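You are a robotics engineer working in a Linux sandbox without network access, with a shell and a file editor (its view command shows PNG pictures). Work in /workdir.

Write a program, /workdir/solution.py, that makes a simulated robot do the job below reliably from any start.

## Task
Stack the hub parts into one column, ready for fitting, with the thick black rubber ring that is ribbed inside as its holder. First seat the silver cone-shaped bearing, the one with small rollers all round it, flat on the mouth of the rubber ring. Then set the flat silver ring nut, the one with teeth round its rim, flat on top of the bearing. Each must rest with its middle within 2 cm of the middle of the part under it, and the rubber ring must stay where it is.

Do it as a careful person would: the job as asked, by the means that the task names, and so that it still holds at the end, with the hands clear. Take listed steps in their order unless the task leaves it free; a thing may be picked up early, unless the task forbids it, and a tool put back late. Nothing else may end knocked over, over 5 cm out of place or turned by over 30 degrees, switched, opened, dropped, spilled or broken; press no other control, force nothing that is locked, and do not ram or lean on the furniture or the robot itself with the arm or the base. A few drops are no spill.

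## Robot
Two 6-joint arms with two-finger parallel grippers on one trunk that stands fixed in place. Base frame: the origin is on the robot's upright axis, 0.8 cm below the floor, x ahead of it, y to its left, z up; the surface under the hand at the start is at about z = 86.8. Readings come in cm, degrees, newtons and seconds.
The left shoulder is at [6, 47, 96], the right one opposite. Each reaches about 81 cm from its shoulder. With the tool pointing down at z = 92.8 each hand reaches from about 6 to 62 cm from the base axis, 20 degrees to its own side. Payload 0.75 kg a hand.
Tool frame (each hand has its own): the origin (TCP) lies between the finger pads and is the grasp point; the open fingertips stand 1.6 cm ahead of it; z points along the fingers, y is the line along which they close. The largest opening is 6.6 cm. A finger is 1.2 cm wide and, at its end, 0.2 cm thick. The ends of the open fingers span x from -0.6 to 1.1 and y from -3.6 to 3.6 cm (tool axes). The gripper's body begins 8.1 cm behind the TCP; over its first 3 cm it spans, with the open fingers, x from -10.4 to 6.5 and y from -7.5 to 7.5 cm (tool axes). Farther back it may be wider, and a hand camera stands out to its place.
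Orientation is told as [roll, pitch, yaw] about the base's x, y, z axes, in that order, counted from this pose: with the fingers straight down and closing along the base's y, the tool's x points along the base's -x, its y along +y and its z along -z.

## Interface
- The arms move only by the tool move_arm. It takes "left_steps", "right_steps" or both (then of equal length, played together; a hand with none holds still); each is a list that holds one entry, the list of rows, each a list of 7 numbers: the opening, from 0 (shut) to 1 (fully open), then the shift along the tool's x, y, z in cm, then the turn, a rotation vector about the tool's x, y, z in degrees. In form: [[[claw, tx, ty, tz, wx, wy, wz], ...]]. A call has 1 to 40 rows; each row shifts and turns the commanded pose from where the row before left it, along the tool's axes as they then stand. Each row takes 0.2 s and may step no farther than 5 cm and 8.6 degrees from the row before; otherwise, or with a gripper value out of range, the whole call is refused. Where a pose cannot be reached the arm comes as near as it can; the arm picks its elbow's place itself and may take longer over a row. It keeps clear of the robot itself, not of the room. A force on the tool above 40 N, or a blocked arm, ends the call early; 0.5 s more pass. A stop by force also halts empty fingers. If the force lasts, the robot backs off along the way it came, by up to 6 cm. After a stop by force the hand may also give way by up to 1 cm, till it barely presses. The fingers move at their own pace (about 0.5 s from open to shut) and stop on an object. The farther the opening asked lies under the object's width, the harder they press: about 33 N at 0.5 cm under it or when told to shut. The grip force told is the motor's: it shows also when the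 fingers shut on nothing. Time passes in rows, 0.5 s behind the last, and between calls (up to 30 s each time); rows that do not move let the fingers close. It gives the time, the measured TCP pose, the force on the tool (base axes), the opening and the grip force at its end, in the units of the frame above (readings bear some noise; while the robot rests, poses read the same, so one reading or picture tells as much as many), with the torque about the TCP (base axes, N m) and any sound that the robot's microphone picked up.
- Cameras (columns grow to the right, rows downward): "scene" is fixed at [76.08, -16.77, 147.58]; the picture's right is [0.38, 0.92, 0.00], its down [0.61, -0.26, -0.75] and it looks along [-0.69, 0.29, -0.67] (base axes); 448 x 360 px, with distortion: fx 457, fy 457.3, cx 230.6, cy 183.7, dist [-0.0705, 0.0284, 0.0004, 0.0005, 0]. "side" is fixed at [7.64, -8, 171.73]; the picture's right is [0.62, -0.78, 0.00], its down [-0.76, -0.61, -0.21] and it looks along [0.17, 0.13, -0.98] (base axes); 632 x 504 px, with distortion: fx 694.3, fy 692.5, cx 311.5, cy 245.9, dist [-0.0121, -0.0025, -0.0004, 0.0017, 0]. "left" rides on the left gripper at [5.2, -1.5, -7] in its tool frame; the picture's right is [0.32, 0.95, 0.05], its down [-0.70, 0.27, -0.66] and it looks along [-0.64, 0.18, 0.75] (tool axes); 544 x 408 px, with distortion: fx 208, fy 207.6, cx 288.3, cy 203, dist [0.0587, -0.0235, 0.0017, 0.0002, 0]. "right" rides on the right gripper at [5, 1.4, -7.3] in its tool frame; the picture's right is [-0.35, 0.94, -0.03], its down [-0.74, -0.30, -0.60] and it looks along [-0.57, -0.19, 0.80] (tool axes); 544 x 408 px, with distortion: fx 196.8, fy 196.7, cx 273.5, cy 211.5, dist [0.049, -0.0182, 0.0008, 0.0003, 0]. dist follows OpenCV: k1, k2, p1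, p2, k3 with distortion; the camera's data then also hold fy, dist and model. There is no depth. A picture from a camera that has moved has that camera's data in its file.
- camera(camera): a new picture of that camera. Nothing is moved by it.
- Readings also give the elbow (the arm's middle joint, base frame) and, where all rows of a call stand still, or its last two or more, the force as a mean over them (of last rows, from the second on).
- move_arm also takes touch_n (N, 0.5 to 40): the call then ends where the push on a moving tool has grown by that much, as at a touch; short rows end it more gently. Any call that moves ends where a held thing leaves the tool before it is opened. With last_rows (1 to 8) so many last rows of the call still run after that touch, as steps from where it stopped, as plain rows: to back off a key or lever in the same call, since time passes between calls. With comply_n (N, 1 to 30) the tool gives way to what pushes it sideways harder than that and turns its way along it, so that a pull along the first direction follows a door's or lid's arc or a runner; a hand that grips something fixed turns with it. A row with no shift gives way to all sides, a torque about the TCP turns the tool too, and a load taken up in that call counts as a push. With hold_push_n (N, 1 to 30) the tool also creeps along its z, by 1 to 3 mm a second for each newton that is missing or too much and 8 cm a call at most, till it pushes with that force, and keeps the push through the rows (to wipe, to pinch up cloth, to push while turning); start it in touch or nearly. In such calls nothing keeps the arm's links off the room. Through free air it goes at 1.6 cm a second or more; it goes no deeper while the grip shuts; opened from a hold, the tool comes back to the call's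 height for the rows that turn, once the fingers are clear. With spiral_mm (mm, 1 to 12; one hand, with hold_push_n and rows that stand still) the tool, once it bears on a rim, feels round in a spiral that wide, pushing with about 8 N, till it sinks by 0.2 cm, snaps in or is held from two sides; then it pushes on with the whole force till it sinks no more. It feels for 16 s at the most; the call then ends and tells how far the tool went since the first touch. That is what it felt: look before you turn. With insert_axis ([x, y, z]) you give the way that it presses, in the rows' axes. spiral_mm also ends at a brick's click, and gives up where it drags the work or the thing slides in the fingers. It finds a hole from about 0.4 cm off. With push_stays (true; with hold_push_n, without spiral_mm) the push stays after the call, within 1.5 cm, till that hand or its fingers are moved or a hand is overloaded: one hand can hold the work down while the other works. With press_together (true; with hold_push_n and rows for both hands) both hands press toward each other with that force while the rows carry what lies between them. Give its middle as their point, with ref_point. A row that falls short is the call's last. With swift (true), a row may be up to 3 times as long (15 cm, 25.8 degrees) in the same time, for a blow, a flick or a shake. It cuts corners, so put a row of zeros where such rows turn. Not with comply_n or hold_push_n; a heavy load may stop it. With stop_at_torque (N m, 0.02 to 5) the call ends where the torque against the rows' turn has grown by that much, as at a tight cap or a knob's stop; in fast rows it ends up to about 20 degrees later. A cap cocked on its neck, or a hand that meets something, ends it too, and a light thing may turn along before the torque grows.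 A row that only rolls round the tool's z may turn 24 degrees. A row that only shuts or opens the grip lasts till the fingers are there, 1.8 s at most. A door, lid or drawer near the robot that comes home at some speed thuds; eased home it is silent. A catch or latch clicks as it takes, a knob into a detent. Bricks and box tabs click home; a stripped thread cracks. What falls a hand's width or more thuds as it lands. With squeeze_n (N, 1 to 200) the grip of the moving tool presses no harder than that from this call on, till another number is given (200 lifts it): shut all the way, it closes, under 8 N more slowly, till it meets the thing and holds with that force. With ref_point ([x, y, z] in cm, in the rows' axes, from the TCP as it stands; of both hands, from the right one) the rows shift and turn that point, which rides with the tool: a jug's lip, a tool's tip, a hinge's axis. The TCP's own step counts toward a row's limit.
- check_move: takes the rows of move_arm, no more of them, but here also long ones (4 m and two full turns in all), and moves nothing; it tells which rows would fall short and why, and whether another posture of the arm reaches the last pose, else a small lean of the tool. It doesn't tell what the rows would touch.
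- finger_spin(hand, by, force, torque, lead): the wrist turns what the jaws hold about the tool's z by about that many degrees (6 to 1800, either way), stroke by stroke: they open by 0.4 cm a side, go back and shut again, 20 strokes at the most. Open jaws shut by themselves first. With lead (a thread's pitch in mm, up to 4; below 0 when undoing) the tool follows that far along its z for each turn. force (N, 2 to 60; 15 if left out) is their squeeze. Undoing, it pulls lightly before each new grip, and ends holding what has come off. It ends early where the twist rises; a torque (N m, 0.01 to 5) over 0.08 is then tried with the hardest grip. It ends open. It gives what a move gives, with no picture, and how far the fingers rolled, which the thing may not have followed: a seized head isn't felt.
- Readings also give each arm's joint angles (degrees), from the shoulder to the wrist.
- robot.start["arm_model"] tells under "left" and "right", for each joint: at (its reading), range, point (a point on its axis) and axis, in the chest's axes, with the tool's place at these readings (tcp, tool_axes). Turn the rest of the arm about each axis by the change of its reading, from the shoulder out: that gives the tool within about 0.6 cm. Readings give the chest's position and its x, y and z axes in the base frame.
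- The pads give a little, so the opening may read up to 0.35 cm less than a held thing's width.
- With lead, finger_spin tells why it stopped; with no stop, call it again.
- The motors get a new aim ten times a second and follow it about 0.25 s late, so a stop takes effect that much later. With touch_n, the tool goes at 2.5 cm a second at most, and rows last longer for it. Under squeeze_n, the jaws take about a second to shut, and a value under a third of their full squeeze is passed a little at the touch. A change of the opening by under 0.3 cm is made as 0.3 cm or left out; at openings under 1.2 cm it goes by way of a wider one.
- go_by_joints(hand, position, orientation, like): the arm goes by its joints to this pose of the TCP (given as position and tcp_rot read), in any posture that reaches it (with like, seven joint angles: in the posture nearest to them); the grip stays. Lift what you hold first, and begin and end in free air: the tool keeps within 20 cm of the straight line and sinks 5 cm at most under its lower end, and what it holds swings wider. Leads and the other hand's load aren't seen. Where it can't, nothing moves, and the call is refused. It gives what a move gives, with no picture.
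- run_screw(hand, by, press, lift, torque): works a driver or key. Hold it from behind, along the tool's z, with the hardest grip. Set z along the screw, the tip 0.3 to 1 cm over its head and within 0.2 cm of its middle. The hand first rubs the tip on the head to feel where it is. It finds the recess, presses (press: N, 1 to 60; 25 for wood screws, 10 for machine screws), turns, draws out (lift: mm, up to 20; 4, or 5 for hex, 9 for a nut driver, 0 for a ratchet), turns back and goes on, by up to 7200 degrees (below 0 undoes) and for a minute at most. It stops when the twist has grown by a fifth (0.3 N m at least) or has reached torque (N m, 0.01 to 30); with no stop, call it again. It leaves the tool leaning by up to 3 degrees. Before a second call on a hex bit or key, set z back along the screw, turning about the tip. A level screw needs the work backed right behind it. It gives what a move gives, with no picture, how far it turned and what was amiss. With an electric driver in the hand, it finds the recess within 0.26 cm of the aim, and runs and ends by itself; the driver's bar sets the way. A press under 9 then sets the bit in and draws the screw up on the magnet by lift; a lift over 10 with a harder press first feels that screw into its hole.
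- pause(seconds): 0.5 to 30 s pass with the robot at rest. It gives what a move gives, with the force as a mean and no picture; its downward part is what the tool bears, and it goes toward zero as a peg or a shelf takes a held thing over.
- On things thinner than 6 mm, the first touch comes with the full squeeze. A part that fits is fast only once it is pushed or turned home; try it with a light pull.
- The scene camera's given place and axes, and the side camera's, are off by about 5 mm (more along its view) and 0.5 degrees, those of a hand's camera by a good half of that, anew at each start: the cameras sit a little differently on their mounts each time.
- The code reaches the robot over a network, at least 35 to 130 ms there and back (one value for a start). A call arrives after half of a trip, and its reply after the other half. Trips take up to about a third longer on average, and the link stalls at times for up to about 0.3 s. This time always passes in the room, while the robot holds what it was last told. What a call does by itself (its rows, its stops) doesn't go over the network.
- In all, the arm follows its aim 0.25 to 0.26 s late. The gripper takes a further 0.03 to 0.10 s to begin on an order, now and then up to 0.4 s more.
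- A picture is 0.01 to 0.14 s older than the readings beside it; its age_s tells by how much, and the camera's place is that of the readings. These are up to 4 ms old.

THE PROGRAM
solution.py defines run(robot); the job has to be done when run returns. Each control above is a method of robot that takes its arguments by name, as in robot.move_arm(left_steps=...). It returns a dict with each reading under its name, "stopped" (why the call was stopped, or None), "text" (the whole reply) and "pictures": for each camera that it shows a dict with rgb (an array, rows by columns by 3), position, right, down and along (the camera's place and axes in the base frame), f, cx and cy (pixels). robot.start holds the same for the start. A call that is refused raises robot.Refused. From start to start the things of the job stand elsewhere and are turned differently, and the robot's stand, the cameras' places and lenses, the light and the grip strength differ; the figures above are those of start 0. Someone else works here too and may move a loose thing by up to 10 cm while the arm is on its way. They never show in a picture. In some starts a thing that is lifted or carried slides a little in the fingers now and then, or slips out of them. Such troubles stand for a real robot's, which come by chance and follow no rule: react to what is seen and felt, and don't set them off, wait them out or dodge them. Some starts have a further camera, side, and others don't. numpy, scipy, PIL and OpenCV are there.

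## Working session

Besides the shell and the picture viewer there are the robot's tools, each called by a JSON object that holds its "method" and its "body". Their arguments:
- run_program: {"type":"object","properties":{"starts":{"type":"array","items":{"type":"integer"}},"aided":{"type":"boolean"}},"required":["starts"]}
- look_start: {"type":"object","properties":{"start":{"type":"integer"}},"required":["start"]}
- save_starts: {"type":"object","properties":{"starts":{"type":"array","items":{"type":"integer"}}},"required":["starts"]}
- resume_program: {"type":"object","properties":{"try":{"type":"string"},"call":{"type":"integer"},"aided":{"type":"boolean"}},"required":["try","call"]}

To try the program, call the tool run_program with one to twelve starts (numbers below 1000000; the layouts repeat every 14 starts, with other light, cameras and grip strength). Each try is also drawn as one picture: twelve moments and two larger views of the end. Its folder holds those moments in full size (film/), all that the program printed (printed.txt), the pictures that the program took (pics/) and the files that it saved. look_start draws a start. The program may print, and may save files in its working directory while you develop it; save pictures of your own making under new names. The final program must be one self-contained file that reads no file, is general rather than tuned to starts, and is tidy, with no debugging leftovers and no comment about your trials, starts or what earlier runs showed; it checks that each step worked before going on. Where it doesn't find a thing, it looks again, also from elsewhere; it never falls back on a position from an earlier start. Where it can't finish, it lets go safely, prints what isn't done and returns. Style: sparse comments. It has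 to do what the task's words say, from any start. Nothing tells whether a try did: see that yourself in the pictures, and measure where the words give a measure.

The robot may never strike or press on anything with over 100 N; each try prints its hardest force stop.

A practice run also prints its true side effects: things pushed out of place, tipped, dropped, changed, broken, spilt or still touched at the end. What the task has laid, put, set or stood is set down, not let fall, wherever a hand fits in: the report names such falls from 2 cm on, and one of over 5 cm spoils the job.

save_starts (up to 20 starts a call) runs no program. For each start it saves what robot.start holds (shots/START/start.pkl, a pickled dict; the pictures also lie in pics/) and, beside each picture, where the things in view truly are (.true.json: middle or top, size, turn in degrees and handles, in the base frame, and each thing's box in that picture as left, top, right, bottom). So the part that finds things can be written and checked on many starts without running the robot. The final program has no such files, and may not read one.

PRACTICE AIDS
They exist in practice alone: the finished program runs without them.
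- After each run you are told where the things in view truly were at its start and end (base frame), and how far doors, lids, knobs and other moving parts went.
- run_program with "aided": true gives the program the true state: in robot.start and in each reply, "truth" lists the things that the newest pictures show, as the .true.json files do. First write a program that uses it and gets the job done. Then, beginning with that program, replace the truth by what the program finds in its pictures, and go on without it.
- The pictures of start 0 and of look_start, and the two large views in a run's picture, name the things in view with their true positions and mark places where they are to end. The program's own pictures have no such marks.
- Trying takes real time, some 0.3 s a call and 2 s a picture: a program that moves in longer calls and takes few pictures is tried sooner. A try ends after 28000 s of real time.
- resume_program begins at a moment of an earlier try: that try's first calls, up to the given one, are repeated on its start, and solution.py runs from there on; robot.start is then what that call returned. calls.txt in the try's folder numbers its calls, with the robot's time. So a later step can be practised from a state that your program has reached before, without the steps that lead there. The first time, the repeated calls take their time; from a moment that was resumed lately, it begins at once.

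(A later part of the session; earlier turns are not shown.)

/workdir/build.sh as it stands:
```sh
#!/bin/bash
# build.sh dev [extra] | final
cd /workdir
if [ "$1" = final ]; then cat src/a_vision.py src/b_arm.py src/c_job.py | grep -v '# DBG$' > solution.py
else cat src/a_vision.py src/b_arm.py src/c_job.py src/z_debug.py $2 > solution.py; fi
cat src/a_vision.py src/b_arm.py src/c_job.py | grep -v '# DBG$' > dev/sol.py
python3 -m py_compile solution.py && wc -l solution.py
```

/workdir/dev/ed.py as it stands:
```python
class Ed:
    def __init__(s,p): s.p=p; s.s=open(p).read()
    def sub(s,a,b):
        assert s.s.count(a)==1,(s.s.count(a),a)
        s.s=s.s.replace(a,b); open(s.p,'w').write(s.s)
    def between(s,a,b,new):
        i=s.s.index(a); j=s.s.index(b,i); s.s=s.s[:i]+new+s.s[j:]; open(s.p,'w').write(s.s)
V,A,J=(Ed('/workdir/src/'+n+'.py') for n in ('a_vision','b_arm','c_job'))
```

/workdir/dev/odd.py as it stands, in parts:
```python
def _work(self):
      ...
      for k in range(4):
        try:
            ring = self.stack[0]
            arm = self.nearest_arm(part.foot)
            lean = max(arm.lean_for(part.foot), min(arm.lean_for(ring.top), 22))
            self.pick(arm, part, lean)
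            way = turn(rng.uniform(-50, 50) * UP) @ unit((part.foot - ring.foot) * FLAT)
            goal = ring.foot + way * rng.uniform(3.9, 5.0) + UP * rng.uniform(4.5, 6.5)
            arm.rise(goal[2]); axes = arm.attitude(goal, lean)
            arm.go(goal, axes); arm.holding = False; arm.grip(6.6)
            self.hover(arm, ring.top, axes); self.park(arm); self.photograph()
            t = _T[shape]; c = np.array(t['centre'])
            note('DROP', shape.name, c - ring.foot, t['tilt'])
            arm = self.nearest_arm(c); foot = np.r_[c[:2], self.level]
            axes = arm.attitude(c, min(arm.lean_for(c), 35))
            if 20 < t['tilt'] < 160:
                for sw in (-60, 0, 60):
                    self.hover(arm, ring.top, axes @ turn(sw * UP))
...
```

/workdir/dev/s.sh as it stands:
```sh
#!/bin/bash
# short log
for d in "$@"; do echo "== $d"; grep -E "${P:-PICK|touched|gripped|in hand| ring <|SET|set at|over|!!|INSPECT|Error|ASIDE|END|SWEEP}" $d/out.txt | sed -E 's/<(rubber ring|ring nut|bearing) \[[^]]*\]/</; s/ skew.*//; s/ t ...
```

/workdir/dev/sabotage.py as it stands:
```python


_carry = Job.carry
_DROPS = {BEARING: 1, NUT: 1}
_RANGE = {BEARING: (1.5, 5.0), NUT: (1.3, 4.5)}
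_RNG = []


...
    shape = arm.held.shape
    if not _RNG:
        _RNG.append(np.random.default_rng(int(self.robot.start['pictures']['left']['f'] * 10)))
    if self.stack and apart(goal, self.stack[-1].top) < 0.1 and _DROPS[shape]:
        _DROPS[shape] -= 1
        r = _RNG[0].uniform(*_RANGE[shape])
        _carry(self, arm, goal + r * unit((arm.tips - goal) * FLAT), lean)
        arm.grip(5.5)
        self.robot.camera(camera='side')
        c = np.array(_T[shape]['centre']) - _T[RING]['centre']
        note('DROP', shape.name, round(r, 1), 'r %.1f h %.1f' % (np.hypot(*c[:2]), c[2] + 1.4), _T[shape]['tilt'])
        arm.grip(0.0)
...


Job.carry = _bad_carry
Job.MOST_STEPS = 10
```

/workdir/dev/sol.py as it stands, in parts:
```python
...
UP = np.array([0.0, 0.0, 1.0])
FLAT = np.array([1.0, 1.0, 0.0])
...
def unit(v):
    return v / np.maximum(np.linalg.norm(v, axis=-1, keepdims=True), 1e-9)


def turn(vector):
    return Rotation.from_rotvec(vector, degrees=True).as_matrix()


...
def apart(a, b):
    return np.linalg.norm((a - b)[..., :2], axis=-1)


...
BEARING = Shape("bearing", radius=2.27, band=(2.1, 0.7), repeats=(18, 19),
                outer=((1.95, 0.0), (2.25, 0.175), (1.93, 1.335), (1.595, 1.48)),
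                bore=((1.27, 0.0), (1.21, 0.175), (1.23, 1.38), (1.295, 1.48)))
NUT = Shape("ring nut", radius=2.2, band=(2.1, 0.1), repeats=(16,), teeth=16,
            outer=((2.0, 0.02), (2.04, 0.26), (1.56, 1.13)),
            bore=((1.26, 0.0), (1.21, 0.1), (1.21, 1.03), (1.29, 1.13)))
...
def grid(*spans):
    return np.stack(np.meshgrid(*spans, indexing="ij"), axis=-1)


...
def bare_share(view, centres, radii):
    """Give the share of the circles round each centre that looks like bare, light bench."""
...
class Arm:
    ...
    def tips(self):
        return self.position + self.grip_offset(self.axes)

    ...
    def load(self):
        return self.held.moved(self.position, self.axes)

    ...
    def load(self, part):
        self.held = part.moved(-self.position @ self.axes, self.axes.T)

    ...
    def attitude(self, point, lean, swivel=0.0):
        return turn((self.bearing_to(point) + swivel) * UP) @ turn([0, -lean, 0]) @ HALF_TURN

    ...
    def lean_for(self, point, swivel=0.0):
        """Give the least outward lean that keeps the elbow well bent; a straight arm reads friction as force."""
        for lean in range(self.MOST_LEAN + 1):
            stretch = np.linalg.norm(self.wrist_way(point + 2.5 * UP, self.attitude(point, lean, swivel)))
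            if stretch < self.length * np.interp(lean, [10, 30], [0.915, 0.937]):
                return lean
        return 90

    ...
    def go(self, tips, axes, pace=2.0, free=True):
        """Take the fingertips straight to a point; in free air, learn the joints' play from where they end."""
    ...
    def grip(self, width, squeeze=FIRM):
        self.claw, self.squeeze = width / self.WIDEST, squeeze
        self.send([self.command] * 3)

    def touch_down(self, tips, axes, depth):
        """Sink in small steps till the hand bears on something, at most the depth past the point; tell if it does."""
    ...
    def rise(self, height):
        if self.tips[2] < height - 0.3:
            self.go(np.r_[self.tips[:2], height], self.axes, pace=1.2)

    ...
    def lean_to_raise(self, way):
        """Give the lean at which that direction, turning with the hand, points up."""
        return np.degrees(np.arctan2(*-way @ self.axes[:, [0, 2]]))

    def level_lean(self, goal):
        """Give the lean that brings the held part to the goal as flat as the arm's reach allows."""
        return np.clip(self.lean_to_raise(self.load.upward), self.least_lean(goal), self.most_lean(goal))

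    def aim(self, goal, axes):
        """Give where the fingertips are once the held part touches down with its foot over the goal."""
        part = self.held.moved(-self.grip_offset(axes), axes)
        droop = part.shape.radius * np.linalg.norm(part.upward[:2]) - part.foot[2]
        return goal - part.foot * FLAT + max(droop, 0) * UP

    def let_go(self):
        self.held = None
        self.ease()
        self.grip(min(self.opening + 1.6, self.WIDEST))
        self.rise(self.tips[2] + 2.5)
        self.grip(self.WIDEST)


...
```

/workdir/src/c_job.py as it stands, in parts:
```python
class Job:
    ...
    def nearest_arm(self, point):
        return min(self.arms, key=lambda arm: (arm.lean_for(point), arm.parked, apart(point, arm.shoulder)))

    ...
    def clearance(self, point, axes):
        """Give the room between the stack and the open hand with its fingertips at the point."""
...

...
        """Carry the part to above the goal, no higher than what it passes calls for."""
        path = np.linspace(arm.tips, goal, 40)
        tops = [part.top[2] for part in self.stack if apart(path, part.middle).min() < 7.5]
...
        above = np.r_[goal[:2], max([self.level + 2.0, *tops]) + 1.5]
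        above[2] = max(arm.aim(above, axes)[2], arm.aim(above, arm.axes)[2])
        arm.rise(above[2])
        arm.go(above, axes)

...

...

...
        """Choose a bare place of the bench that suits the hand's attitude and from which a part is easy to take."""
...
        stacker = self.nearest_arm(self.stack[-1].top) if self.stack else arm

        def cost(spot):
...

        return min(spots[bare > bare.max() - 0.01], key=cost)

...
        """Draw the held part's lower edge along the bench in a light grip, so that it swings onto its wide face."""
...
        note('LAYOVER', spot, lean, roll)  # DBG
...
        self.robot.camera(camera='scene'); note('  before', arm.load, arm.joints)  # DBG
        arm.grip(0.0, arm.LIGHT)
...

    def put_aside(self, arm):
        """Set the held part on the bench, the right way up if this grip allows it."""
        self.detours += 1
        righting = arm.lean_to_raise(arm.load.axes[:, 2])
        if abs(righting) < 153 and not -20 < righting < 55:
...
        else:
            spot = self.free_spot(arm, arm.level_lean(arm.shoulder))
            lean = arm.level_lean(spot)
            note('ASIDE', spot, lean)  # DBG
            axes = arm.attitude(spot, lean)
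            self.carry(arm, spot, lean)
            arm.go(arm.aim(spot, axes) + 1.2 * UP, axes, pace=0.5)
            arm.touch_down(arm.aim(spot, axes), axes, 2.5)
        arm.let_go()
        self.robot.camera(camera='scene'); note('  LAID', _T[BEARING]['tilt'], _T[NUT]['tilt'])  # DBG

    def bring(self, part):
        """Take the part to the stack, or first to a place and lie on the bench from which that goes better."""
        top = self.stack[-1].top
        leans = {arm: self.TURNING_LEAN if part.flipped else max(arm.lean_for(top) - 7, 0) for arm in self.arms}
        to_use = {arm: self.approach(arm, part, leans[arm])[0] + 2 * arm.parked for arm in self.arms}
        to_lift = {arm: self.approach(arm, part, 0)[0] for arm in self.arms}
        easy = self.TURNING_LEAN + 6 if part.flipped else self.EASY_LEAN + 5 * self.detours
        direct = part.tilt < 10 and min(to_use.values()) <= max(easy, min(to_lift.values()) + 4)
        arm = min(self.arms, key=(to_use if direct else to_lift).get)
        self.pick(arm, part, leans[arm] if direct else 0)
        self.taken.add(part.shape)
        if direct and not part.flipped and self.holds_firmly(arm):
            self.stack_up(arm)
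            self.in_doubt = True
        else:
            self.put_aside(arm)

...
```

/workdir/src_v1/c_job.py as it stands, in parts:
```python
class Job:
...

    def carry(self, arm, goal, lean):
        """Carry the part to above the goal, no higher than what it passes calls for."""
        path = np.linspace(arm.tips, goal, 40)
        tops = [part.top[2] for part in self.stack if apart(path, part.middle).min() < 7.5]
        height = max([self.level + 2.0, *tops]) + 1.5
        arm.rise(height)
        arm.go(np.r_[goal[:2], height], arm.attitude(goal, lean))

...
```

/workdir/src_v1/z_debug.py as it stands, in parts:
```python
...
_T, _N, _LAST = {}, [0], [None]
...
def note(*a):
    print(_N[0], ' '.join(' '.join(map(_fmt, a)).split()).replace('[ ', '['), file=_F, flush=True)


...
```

```bash
cd /workdir && P='EXP|!!|Error|Setback' W=100 dev/s.sh $(ls -d runs/* | tail -1)
```

```text
== runs/022_start35
3 EXP a tilt 166 nut [0.4 4.2 9.48] tips [0.51 4.22 8.83] F -4.0 open 4.23 [59.95 47.4 -95.54]
5 EXP b tilt 123 nut [0.5 4.1 10.18] tips [0.58 4.38 9.97] F -3.4 open 4.23 [59.02 47.94 -4.7 ]
7 EXP c tilt 97 nut [0.4 4.4 10.58] tips [0.47 4.47 10.16] F -3.6 open 4.23 [57.26 48.37 86.99]
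9 EXP d tilt 97 nut [0.1 3.7 3.98] tips [0.19 3.75 3.58] F 5.3 open 4.17 [68.52 43.45 70.96]
12 EXP 1 tilt 97 nut [0.2 2.2 3.08] tips [0.33 2.24 2.65] F 5.7 open 4.23 [69.07 43.7 68.7 ]
14 EXP 2 tilt 100 nut [0. 0.9 2.28] tips [0.13 1.01 2.02] F 2.7 open 4.2 [69.61 44.29 66.57]
16 EXP 3 tilt 93 nut [-0.1 -0.1 2.08] tips [0.03 -0.04 1.64] F 0.2 open 4.2 [70.22 45.37 64.44]
18 EXP 4 tilt 65 nut [-0.2 -1.4 2.08] tips [-0.06 -1.26 1.2 ] F -0.9 open 4.2 [70.45 46.22 62.74]
20 EXP 5 tilt 26 nut [-0.7 -3. 1.38] tips [-0.53 -2.5 0.33] F -5.3 open 4.2 [68.35 46.43 62.88]
22 EXP 6 tilt 23 nut [-0.7 -3.9 1.28] tips [-0.58 -3.36 0.22] F -4.0 open 4.2 [66.69 46.67 63.02]
24 EXP 7 tilt 23 nut [-0.8 -5. 1.28] tips [-0.69 -4.47 0.2 ] F -1.5 open 4.2 [64.5 46.9 63.46]
26 EXP 8 tilt 23 nut [-0.8 -6. 1.28] tips [-0.67 -5.51 0.19] F -0.1 open 4.2 [62.13 47.32 64.17]
28 EXP 9 tilt 22 nut [-0.9 -7. 1.28] tips [-0.77 -6.54 0.17] F 2.0 open 4.2 [60.05 47.49 64.79]
30 EXP 10 tilt 22 nut [-1. -8. 1.28] tips [-0.89 -7.51 0.16] F 6.2 open 4.2 [58.12 47.51 65.1 ]
32 EXP 11 tilt 22 nut [-1.1 -9.1 1.28] tips [-0.97 -8.6 0.14] F 6.3 open 4.2 [55.94 47.67 65.6 ]
37 EXP end tilt 0 nut [-1. -9.1 0.48] tips [-0.92 -8.18 2.77] F -9.6 open 6.61 [54.41 51.02 69.58]
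```

```bash
cd /workdir && PYTHONPATH=dev python3 - <<'EOF'
from ed import *
J.between("    def free_spot","        spot = self.free_spot(arm, arm.level_lean",'''    def bareness(self, spots, reach):
        return np.max([bare_share(view, spots, range(1, reach + 1)) for view in self.views], axis=0)

    def free_spot(self, arm, lean, swivel=0.0, roll=0.0, run_up=0.0):
        """Choose a bare place of the bench that suits the hand's attitude and from which a part is easy to take."""
        spots = grid(np.arange(24, 54, 2.0), np.arange(-36, 37, 2.0), [self.level]).reshape(-1, 3)
        bare = self.bareness(spots, 7)
        stacker = self.nearest_arm(self.stack[-1].top) if self.stack else arm

        def cost(spot):
            axes = arm.attitude(spot, lean, swivel) @ turn(roll * UP)
            lane = spot + np.outer([1, 0, -1.3], run_up * unit(axes[:, 2] * FLAT))
            cramped = max(0.0, 3.0 - min(self.clearance(point, axes) for point in lane[:2]))
            cramped += sum(max(0.0, 11.0 - apart(lane, part.middle).min()) for part in self.stack)
            cramped += (1 - self.bareness(lane, 5)) @ [20, 20, 3]
            stretch = max(arm.lean_for(lane[0], swivel) - max(lean, 0), 0)
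            return 30 * cramped + 10 * stretch + min(stacker.lean_for(spot), 45) + 0.3 * apart(spot, arm.tips)

        return min(spots[bare > bare.max() - 0.01], key=cost)

    def lay_over(self, arm, righting):
        """Draw the held part's lower edge along the bench in a light grip, so that it swings onto its wide face."""
        side, run_up = -np.sign(arm.shoulder[1]), 9.0
        lean, swivel, roll = min(abs(righting), 48), 45 * side, 178 * side * (righting < 0)
        spot = self.free_spot(arm, lean, swivel, roll, run_up)
        axes, eased = (arm.attitude(spot, angle, swivel) @ turn(roll * UP) for angle in (lean, min(lean, 42)))
        touching, back = arm.aim(spot, axes), run_up * unit(axes[:, 2] * FLAT)
        note('LAYOVER', spot, lean, roll)  # DBG
        arm.rise(self.level + 4.0)
        self.carry(arm, spot + back, min(lean, 35), swivel)
        arm.go(touching + back + 3.0 * UP, axes)
        arm.go(touching + back + 1.0 * UP, axes)
        self.robot.camera(camera='scene'); note('  before', arm.load, arm.joints)  # DBG
        arm.grip(0.0, arm.LIGHT)
        arm.go(touching + back / 2 - 0.3 * UP, axes, pace=0.4, free=False)
        arm.go(np.r_[touching[:2], max(touching[2] - 2.0, self.level - 0.8)], eased, pace=0.4, free=False)
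        self.robot.camera(camera='scene'); note('  dragged', arm.load, arm.tips[2] - self.level, arm.push)  # DBG

    def put_aside(self, arm):
        """Set the held part on the bench, the right way up if this grip allows it."""
        self.detours += 1
        righting = arm.lean_to_raise(arm.load.axes[:, 2])
        if abs(righting) < 153 and not -20 < righting < 55:
            self.lay_over(arm, righting)
        else:
''')
J.between("        spot = self.free_spot(arm, arm.level_lean","    def bring",'''            spot = self.free_spot(arm, arm.level_lean(arm.shoulder))
            lean = arm.level_lean(spot)
            note('ASIDE', spot, lean)  # DBG
            axes = arm.attitude(spot, lean)
            self.carry(arm, spot, lean)
            arm.go(arm.aim(spot, axes) + 1.2 * UP, axes, pace=0.5)
            arm.touch_down(arm.aim(spot, axes), axes, 2.5)
        arm.let_go()
        self.robot.camera(camera='scene'); note('  LAID', _T[BEARING]['tilt'], _T[NUT]['tilt'])  # DBG

''')
J.sub("def carry(self, arm, goal, lean):","def carry(self, arm, goal, lean, swivel=0.0):")
J.sub("        axes = arm.attitude(goal, lean)\n","        axes = arm.attitude(goal, lean, swivel)\n")
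S=Ed('dev/sabotage.py')
S.sub("def _bad_carry(self, arm, goal, lean):","def _bad_carry(self, arm, goal, lean, swivel=0.0):")
S.sub("    _carry(self, arm, goal, lean)\n","    _carry(self, arm, goal, lean, swivel)\n")
EOF
./build.sh dev dev/sabotage.py
```

```text
1244 solution.py
```

{"method": "run_program", "body": {"starts": [35,33,34,16], "aided": true}}

```text
start 35: the program ran to its end; ended at 132 s after 121 calls; force stops 0; side effects: taper bearing is still touched; picture: runs/023_start35/film.png
truly, at the start (base frame, cm): taper roller bearing middle [32.9, 8.0, 86.1], turned 55.0 degrees; ribbed rubber ring middle [42.0, 4.3, 86.8], turned 123.0 degrees; toothed ring nut middle [46.5, -26.4, 85.9], turned 103.0 degrees; push-fit air connector middle [62.6, -22.4, 86.7], turned 160.0 degrees; rusty mounting plate middle [63.4, -16.0, 86.0], turned -64.0 degrees
truly, at the end (base frame, cm): taper roller bearing middle [41.9, -12.6, 90.9], turned 33.0 degrees; ribbed rubber ring middle [42.1, 4.3, 86.8], turned 123.0 degrees; toothed ring nut middle [46.5, -26.4, 85.9], turned 103.0 degrees; rusty mounting plate middle [63.4, -16.0, 86.0], turned -64.0 degrees; push-fit air connector middle [62.6, -22.4, 86.7], turned 160.0 degrees; adjustable link rod middle [67.0, -3.6, 86.4], turned 124.0 degrees; long guard bracket middle [65.1, 0.2, 86.3], turned -151.0 degrees; bolt gauge block middle [53.7, -50.7, 87.9], turned -97.0 degrees; air tube middle [69.2, -30.7, 85.9]; long link strap middle [76.3, -14.6, 85.5], turned -157.0 degrees; grey mounting plate middle [77.1, -8.8, 86.2], turned 53.0 degrees; air tube middle [73.2, -30.7, 85.9]; long link strap middle [79.2, -16.0, 85.5], turned 29.0 degrees; sorting tray middle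 [52.0, -64.1, 87.1], turned -95.0 degrees; short link strap middle [80.0, -18.4, 85.5], turned -144.0 degrees; six by twenty hex bolt middle [65.5, -48.8, 86.2], turned -85.0 degrees
Setback: the bearing left the fingers
Setback: the left arm fell short
Setback: the left arm fell short
Setback: the left arm fell short
Setback: the left arm fell short
Setback: the left arm fell short
Setback: the left arm fell short
Setback: the left arm fell short
Setback: the left arm fell short
Setback: the left arm fell short
Setback: the left arm fell short
Setback: the left arm fell short
Setback: the left arm fell short
Not done: the hands could not be taken clear.
Not done: the bearing is not seen on the stack.
Not done: the ring nut is not seen on the stack.

start 33: the program ran to its end; ended at 160 s after 97 calls; force stops 1, the hardest at 40 N; side effects: taper bearing is still touched; picture: runs/023_start33/film.png
truly, at the start (base frame, cm): taper roller bearing middle [47.2, 19.6, 85.8], turned 53.0 degrees; ribbed rubber ring middle [39.5, 4.7, 86.5], turned -91.0 degrees; toothed ring nut middle [37.3, -10.1, 85.6], turned -88.0 degrees; rusty stud hook middle [60.4, 8.0, 86.2], turned -80.0 degrees; long guard bracket middle [62.0, 6.0, 86.0], turned -146.0 degrees; stepped clamp middle [66.6, 20.1, 85.7], turned 28.0 degrees; adjustable link rod middle [64.2, 2.3, 86.1], turned 129.0 degrees; parts scale tare button middle [56.2, 44.6, 87.0], slid to -0.0 (shut 0.0, open 0.2); push-fit air connector middle [61.4, -16.8, 86.4], turned 164.0 degrees; rusty mounting plate middle [61.6, -10.3, 85.7], turned -59.0 degrees; rod end middle [69.6, 6.6, 85.8], turned 129.0 degrees
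truly, at the end (base frame, cm): taper roller bearing middle [49.2, 6.4, 103.6], turned -140.0 degrees; ribbed rubber ring middle [39.5, 4.7, 86.5], turned -91.0 degrees; toothed ring nut middle [37.3, -10.1, 85.6], turned -88.0 degrees; rusty stud hook middle [60.4, 8.0, 86.2], turned -80.0 degrees; long guard bracket middle [62.0, 6.0, 86.0], turned -146.0 degrees; adjustable link rod middle [64.2, 2.3, 86.1], turned 129.0 degrees; rod end middle [69.6, 6.6, 85.8], turned 129.0 degrees; rusty mounting plate middle [61.6, -10.3, 85.7], turned -59.0 degrees; grey mounting plate middle [69.4, -2.8, 85.9], turned 44.0 degrees; stepped clamp middle [66.6, 20.1, 85.7], turned 28.0 degrees; slide clip middle [72.3, 14.7, 85.6], turned -148.0 degrees; bolt gauge block middle [54.8, -45.7, 87.6], turned -92.0 degrees; push-fit air connector middle [61.4, -16.8, 86.4], turned 164.0 degrees; long link strap middle [74.4, -7.8, 85.2], turned -152.0 degrees; channel bracket middle [73.2, 27.1, 86.9], turned 70.0 degrees; long link strap middle [76.2, -9.9, 85.2], turned 34.0 degrees
truly, parts that move: parts scale tare button slides from 0 (shut) to 2 (open) mm: -0 at the start, -0 to -0 on the way, -0 at the end
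Setback: the bearing left the fingers
Setback: the left arm fell short
Setback: the left arm fell short
Setback: stopped in row 20 (left hand): the force on the tool passed its limit at 40 N (the readings are from after the stop); the commanded pose is now the measured one
Setback: the left arm fell short
Setback: the left arm fell short
Setback: the left arm fell short
Setback: the left arm fell short
Setback: the left arm fell short
Setback: the left arm fell short
Setback: the left arm fell short
Setback: the left arm fell short
Setback: the left arm fell short
Not done: the hands could not be taken clear.
Not done: the bearing is not seen on the stack.
Not done: the ring nut is not seen on the stack.

start 34: the program ran to its end; ended at 221 s after 173 calls; force stops 1, the hardest at 40 N; side effects: ring nut is still touched; picture: runs/023_start34/film.png
truly, at the start (base frame, cm): taper roller bearing middle [38.7, 28.5, 87.5], turned 72.0 degrees; ribbed rubber ring middle [38.0, 13.8, 88.1], turned 153.0 degrees; toothed ring nut middle [47.4, 8.9, 87.3], turned 88.0 degrees; rusty stud hook middle [57.4, 21.7, 87.9], turned -119.0 degrees; rusty mounting plate middle [61.1, -2.0, 87.4], turned -55.0 degrees; push-fit air connector middle [61.3, -8.5, 88.1], turned 169.0 degrees; stepped clamp middle [61.5, 29.9, 87.4], turned -1.0 degrees; adjustable link rod middle [62.6, 10.8, 87.7], turned 133.0 degrees; long guard bracket middle [60.1, 14.3, 87.6], turned -141.0 degrees; parts scale middle [59.2, 55.9, 87.6], turned -95.0 degrees; grey mounting plate middle [69.6, 7.0, 87.6], turned 71.0 degrees
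truly, at the end (base frame, cm): taper roller bearing middle [38.2, 13.8, 90.3], turned 111.0 degrees; ribbed rubber ring middle [38.0, 13.8, 88.1], turned 153.0 degrees; toothed ring nut middle [37.6, 28.4, 92.8], turned -48.0 degrees; rusty stud hook middle [57.4, 21.7, 87.9], turned -119.0 degrees; stepped clamp middle [61.5, 29.9, 87.4], turned -1.0 degrees; parts scale tare button middle [50.2, 51.1, 88.7], slid to -0.0 (shut 0.0, open 0.2); long guard bracket middle [60.1, 14.3, 87.6], turned -141.0 degrees; bolt gauge block middle [57.2, -37.8, 89.2], turned -87.0 degrees; adjustable link rod middle [62.6, 10.8, 87.7], turned 133.0 degrees; slide clip middle [69.6, 23.8, 87.2], turned -143.0 degrees; rod end middle [67.6, 15.6, 87.5], turned 133.0 degrees; sorting tray middle [57.8, -51.3, 88.5], turned -85.0 degrees; channel bracket middle [70.4, 37.8, 88.6], turned 88.0 degrees; parts scale middle [59.2, 55.9, 87.6], turned -95.0 degrees; amber reflector middle [73.7, 19.7, 87.1], turned -143.0 degrees; grey mounting plate middle [69.6, 7.0, 87.6], turned 71.0 degrees
truly, parts that move: parts scale tare button slides from 0 (shut) to 2 (open) mm: -0 at the start, -0 to -0 on the way, -0 at the end
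Setback: the bearing left the fingers
Setback: the ring nut left the fingers
Setback: the left arm fell short
Setback: the left arm fell short
Setback: stopped in row 20 (left hand): the force on the tool passed its limit at 40 N (the readings are from after the stop); the commanded pose is now the measured one
Setback: the left arm fell short
Setback: the left arm fell short
Setback: the left arm fell short
Setback: the left arm fell short
Setback: the left arm fell short
Setback: the left arm fell short
Setback: the left arm fell short
Not done: the hands could not be taken clear.
Not done: the ring nut is not seen on the stack.

start 16: the program ran to its end; ended at 358 s after 328 calls; force stops 0; side effects: none; picture: runs/023_start16/film.png
truly, at the start (base frame, cm): taper roller bearing middle [40.1, 15.7, 87.6], turned -34.0 degrees; ribbed rubber ring middle [41.5, 3.4, 88.3], turned 47.0 degrees; toothed ring nut middle [41.6, -7.4, 87.4], turned 126.0 degrees; rusty stud hook middle [61.7, 19.1, 88.0], turned -113.0 degrees; push-fit air connector middle [64.6, -12.2, 88.2], turned 170.0 degrees; rusty mounting plate middle [64.2, -5.7, 87.5], turned -54.0 degrees; long guard bracket middle [62.9, 10.6, 87.8], turned -140.0 degrees; adjustable link rod middle [65.5, 7.1, 87.9], turned 134.0 degrees; bolt gauge block middle [59.6, -40.1, 89.4], turned -92.0 degrees; parts scale tare button middle [53.6, 46.9, 88.8], slid to -0.0 (shut 0.0, open 0.2); rod end middle [70.4, 12.0, 87.6], turned 134.0 degrees; air tube middle [72.6, -19.1, 87.4]; stepped clamp middle [68.8, 29.7, 87.5], turned -11.0 degrees; slide clip middle [72.3, 20.2, 87.4], turned -142.0 degrees; grey mounting plate middle [72.5, 2.9, 87.7], turned 52.0 degrees
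truly, at the end (base frame, cm): taper roller bearing middle [41.5, 3.2, 90.4], turned -53.0 degrees; ribbed rubber ring middle [41.5, 3.4, 88.3], turned 46.0 degrees; toothed ring nut middle [41.8, 3.5, 91.7], turned -166.0 degrees; bolt gauge block middle [59.6, -40.1, 89.4], turned -92.0 degrees; rusty stud hook middle [61.7, 19.1, 88.0], turned -113.0 degrees; sorting tray middle [61.8, -55.0, 88.6], turned -85.0 degrees; stepped clamp middle [68.8, 29.7, 87.5], turned -11.0 degrees; sorting tray middle [71.9, -40.9, 88.6], turned -89.0 degrees; push-fit air connector middle [64.6, -12.2, 88.2], turned 170.0 degrees
truly, parts that move: parts scale tare button slides from 0 (shut) to 2 (open) mm: -0 at the start, -0 to -0 on the way, -0 at the end
Setback: the bearing left the fingers
Setback: the ring nut left the fingers
Setback: the right arm fell short
Setback: the right arm fell short
Setback: the ring nut left the fingers
Setback: nothing bears the ring nut
Setback: the ring nut is no longer where it was
Done: the bearing sits on the rubber ring, and the ring nut on the bearing.
```

```bash
cd /workdir && cat > dev/r.sh <<'EOF'
#!/bin/bash
# compact recovery log of the newest batch
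n=${1:-$(ls runs | tail -1 | cut -c1-3)}
for d in runs/${n}_*; do echo "== $d"; grep -E 'DROP|STRAY|END|PICK|ASIDE|LAYOVER|LAID|before|dragged|SETBACK|stopped|Error|SHIFT' $d/out.txt | sed -E 's/INSPECT.*STRAY/STRAY/; s/<(rubber ring|ring nut|bearing) [^>]* (t[0-9]+)>/\2/; s/before (t[0-9]+).*/b \1/; s/([0-9]\.[0-9])[0-9]+/\1/g; s/SETBACK the/SB/; s/ring nut/nut/; s/left the fingers/lost/' | cut -c1-70 | paste -sd'|' | cut -c1-${W:-1100}; done
EOF
chmod +x dev/r.sh; dev/r.sh
```

```text
== runs/023_start16
8 PICK left t0 4 0|35 DROP bearing 2.2 r 2.1 h 3.5 0|36 SB bearing lost|40 STRAY t0|40 PICK left t0 7 0|81 PICK right t0 17 0|109 DROP nut 2.1 r 11.4 h 0.5 180|110 SB nut lost|123 PICK right t180 35 0|143 LAYOVER [50. -14. 86.7] 48 178.0|148 b t121|150 SB right arm fell short|151 SB right arm fell short|153 LAYOVER [34. -12. 86.7] 48 178.0|154 !! 10.9 stopped in row 8 (right hand): the held thing left the too|154 SB nut lost|168 PICK right t0 19 60|235 SETBACK nothing bears the nut|237 ASIDE [44. -8. 86.7] 21.3|252 LAID 2 0|264 PICK right t0 19 -60|270 SB nut is no longer where it was|281 PICK right t0 19 0|328 END 3 ([0.0, -0.2, 2.1], 2) ([0.3, 0.3, 1.3], 2)
== runs/023_start33
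7 PICK left t0 0 0|33 DROP bearing 3.6 r 4.4 h 2.3 64|34 SB bearing lost|38 STRAY t64|38 PICK left t64 0 -70|54 LAYOVER [38. 26. 85.1] 48 -178.0|59 SB left arm fell short|60 SB left arm fell short|62 LAYOVER [50. 14. 85.1] 48 -178.0|63 !! 9.2 stopped in row 20 (left hand): the force on the tool passed |63 SETBACK stopped in row 20 (left hand): the force on the tool passed|65 LAYOVER [52. 20. 85.1] 48 -178.0|71 b t64|73 SB left arm fell short|74 SB left arm fell short|76 LAYOVER [34. 24. 85.1] 48 -178.0|77 SB left arm fell short|79 LAYOVER [36. 26. 85.1] 48 -178.0|80 SB left arm fell short|82 LAYOVER [36. 26. 85.1] 48 -178.0|83 SB left arm fell short|85 LAYOVER [36. 26. 85.1] 48 -178.0|86 SB left arm fell short|88 LAYOVER [36. 26. 85.1] 48 -178.0|91 LAYOVER [36. 26. 85.1] 48 -178.0|94 LAYOVER [36. 26. 85.1] 48 -178.0|97 END 1 ([9.7, 1.7, 17.1], 78) ([-11.9, -16.5, -18.0], 0)
== runs/023_start34
7 PICK left t0 0 0|33 DROP bearing 2.5 r 2.7 h 3.6 0|34 SB bearing lost|39 STRAY t0|39 PICK left t0 0 -60|77 PICK left t0 9 0|103 DROP nut 3.1 r 8.6 h 3.9 1|104 SB nut lost|117 PICK left t1 35 -20|138 LAYOVER [38. 34. 86.5] 48 -178.0|143 b t126|145 SB left arm fell short|146 SB left arm fell short|148 LAYOVER [46. 30. 86.5] 48 -178.0|149 !! 6.5 stopped in row 20 (left hand): the force on the tool passed|149 SETBACK stopped in row 20 (left hand): the force on the tool passe|151 LAYOVER [36. 34. 86.5] 48 -178.0|157 b t125|159 SB left arm fell short|160 SB left arm fell short|162 LAYOVER [42. 32. 86.5] 48 -178.0|163 SB left arm fell short|165 LAYOVER [32. 34. 86.5] 48 -178.0|166 SB left arm fell short|168 LAYOVER [48. 24. 86.5] 48 -178.0|173 END 2 ([0.2, 0.0, 2.2], 2) ([-0.6, 14.6, 2.5], 127)
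== runs/023_start35
12 PICK left t0 2 0|39 DROP bearing 3.5 r 7.8 h 0.7 180|40 SB bearing lost|59 PICK left t180 35 0|80 LAYOVER [52. -10. 85.4] 48 -178.0|86 b t115|88 SB left arm fell short|89 SB left arm fell short|91 LAYOVER [52. -10. 85.4] 48 -178.0|92 SB left arm fell short|94 LAYOVER [52. -10. 85.4] 48 -178.0|95 SB left arm fell short|97 LAYOVER [52. -10. 85.4] 48 -178.0|98 SB left arm fell short|100 LAYOVER [52. -10. 85.4] 48 -178.0|101 SB left arm fell short|103 LAYOVER [52. -10. 85.4] 48 -178.0|104 SB left arm fell short|106 LAYOVER [52. -10. 85.4] 48 -178.0|107 SB left arm fell short|109 LAYOVER [52. -10. 85.4] 48 -178.0|110 SB left arm fell short|112 LAYOVER [52. -10. 85.4] 48 -178.0|115 LAYOVER [52. -10. 85.4] 48 -178.0|118 LAYOVER [52. -10. 85.4] 48 -178.0|121 END 1 ([-0.2, -16.9, 4.1], 180) ([4.6, -13.8, -5.0], 0)
```

```bash
cd /workdir && awk '$1>=81 && $1<=93' runs/023_start35/out.txt | cut -c1-150; echo; awk '$1>=186 && $1<=236' runs/023_start16/out.txt | grep -v " go " | sed -E 's/<(rubber ring|ring nut|bearing) \[[^]]*\]/</' | cut -c1-130; awk '$1>=225 && $1<=236' runs/023_start16/out.txt | grep " go " | sed -E 's/dq \[[^]]*\]//' | awk 'NR%3==0'; awk '$1>=264 && $1<=270' runs/023_start16/out.txt | grep -v " rec " | cut -c1-130
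```

```text
81 go l [34.78 7.42 89.3 ] err [-0.12 -0.01 -0.12] dq [-0.02 0.09 -0.45 0.03 0.47 -0.04] 0--0+0 -10.2 4.44
82 go l [34.78 7.41 89.84] err [0.01 -0.01 -0.02] dq [-0.01 -0.04 0. 0.01 0.04 -0.02] 0--0+0 -9.8 4.44
83 go l [41.12 -7.49 89.66] err [0.03 0.01 -0.2 ] dq [0.04 -0.37 0.34 -0.08 -0.19 0.07] -+-++- -3.3 4.41
84 go l [43.68 -10.23 89.92] err [-0.73 -0.35 0.02] dq [-0.12 -0.49 0.79 0.57 -0.05 0.04] -+-+-- -0.9 4.41
85 go l [42.58 -10.8 86.97] err [-1.11 -1.62 -0.91] dq [-1.96 -0.25 -2.6 2.94 2.7 -0.08] -+-++- -1.0 4.41
86 before <bearing [43.3 -11.12 87.18] tilt [-30.3 42.2] sc 0.93 d [0.31 -0.08 0.09] t115> [49.61 51.17 53.45 38.47 46.26 -174.92]
88 SETBACK the left arm fell short
89 SETBACK the left arm fell short
91 LAYOVER [52. -10. 85.42] 48 -178.0
92 SETBACK the left arm fell short

186 follow < tilt [-0.2 -0.2] sc 0.79 d [-0.07 0.59 0.41] t0>
188 follow < tilt [0.1 -0. ] sc 0.68 d [-0.12 0.6 0.37] t0>
199 follow < tilt [-0.8 4.5] sc 0.69 d [-0.08 0.16 0.74] t0>
199 touched [0.47 0.12 -0.16] -0.53 skew [1.13 2.52 0.02]
201 follow < tilt [0.3 0.5] sc 0.71 d [-0.06 0.5 0.45] t0>
203 follow < tilt [-0. 0.1] sc 0.69 d [-0.13 0.58 0.4 ] t0>
213 follow < tilt [-1.2 4.6] sc 0.72 d [-0.11 0.14 0.75] t0>
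213 touched [0.51 -0. -0.18] -0.55 skew [4.34 0.53 0.11]
215 gripped -0.55 4.1 4.15
218 in hand < tilt [-0.9 0.6] sc 0.82 d [-0.13 0.37 0.73] t0> tool [0.72 0.03 1.21] [-20.04 0.58] 0.0
218 SET [40.88 4.25 91.88] 24.0
221 in hand < tilt [-3.5 -4.7] sc 0.72 d [-1.12 0.73 1.04] t7> tool [0.82 0.03 1.22] [-17.49 -0.73] 0.0
224 in hand < tilt [-1.8 -1.9] sc 0.82 d [-1.25 0.75 1.1 ] t5> tool [0.85 0.15 1.22] [-20.73 0.39] 0.0
224 ring < tilt [0. -0.] sc 0.71 d [-0.94 1.62 0.8 ] t0> None
224 over [-0.07 -0.83 1.08] 1.17
226 in hand < tilt [-2.6 -2.7] sc 0.82 d [-1.35 0.63 1.12] t6> tool [0.9 0.18 1.19] [-20.87 0.68] 0.0
226 ring < tilt [0. -0.] sc 0.60 d [-0.98 1.66 0.63] t0> None
226 over [-0.12 -0.08 1.27] 1.1
235 SETBACK nothing bears the ring nut
228 go r [40.83 5.14 91.6 ] err [0.05 0.09 -0.29]  ++++-- 11.2 4.15
231 go r [40.93 5.11 91.31] err [0.07 -0. -0.1 ]  ++++-- 10.1 4.15
234 go r [40.98 5.1 91.1 ] err [0.09 -0.05 0.17]  ++++-- 4.3 4.15
264 PICK right <ring nut [44.92 -8.07 87.28] tilt [0. 0.] sc 0.00 d [-0.48 0.73 0.45] t0> 19 -60
265 go r [42.04 -7.43 95.23] err [-0.07 -0.13 -0.05] dq [0.13 -0.01 -0.06 -0.01 -0.16 0.07] ++--++ 1.9 6.6
267 go r [44.26 -7.27 92.45] err [-0.04 -0.02 0.05] dq [-0.02 -0.21 0.49 0.05 -0.69 0.09] -+---- -0.9 6.6
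268 follow <ring nut [44.42 -7.28 87.37] tilt [0.2 -2.5] sc 0.65 d [-0.98 1.49 0.53] t0>
269 go r [44.49 -7.02 90.64] err [0.22 0.12 0.28] dq [-0.11 0.04 0.4 0.05 0.15 -0.02] -++--+ 6.3 6.6
270 follow <ring nut [44.37 -7.25 87.39] tilt [0.9 -2.7] sc 0.54 d [-1.03 1.52 0.56] t0>
270 SETBACK the ring nut is no longer where it was
```

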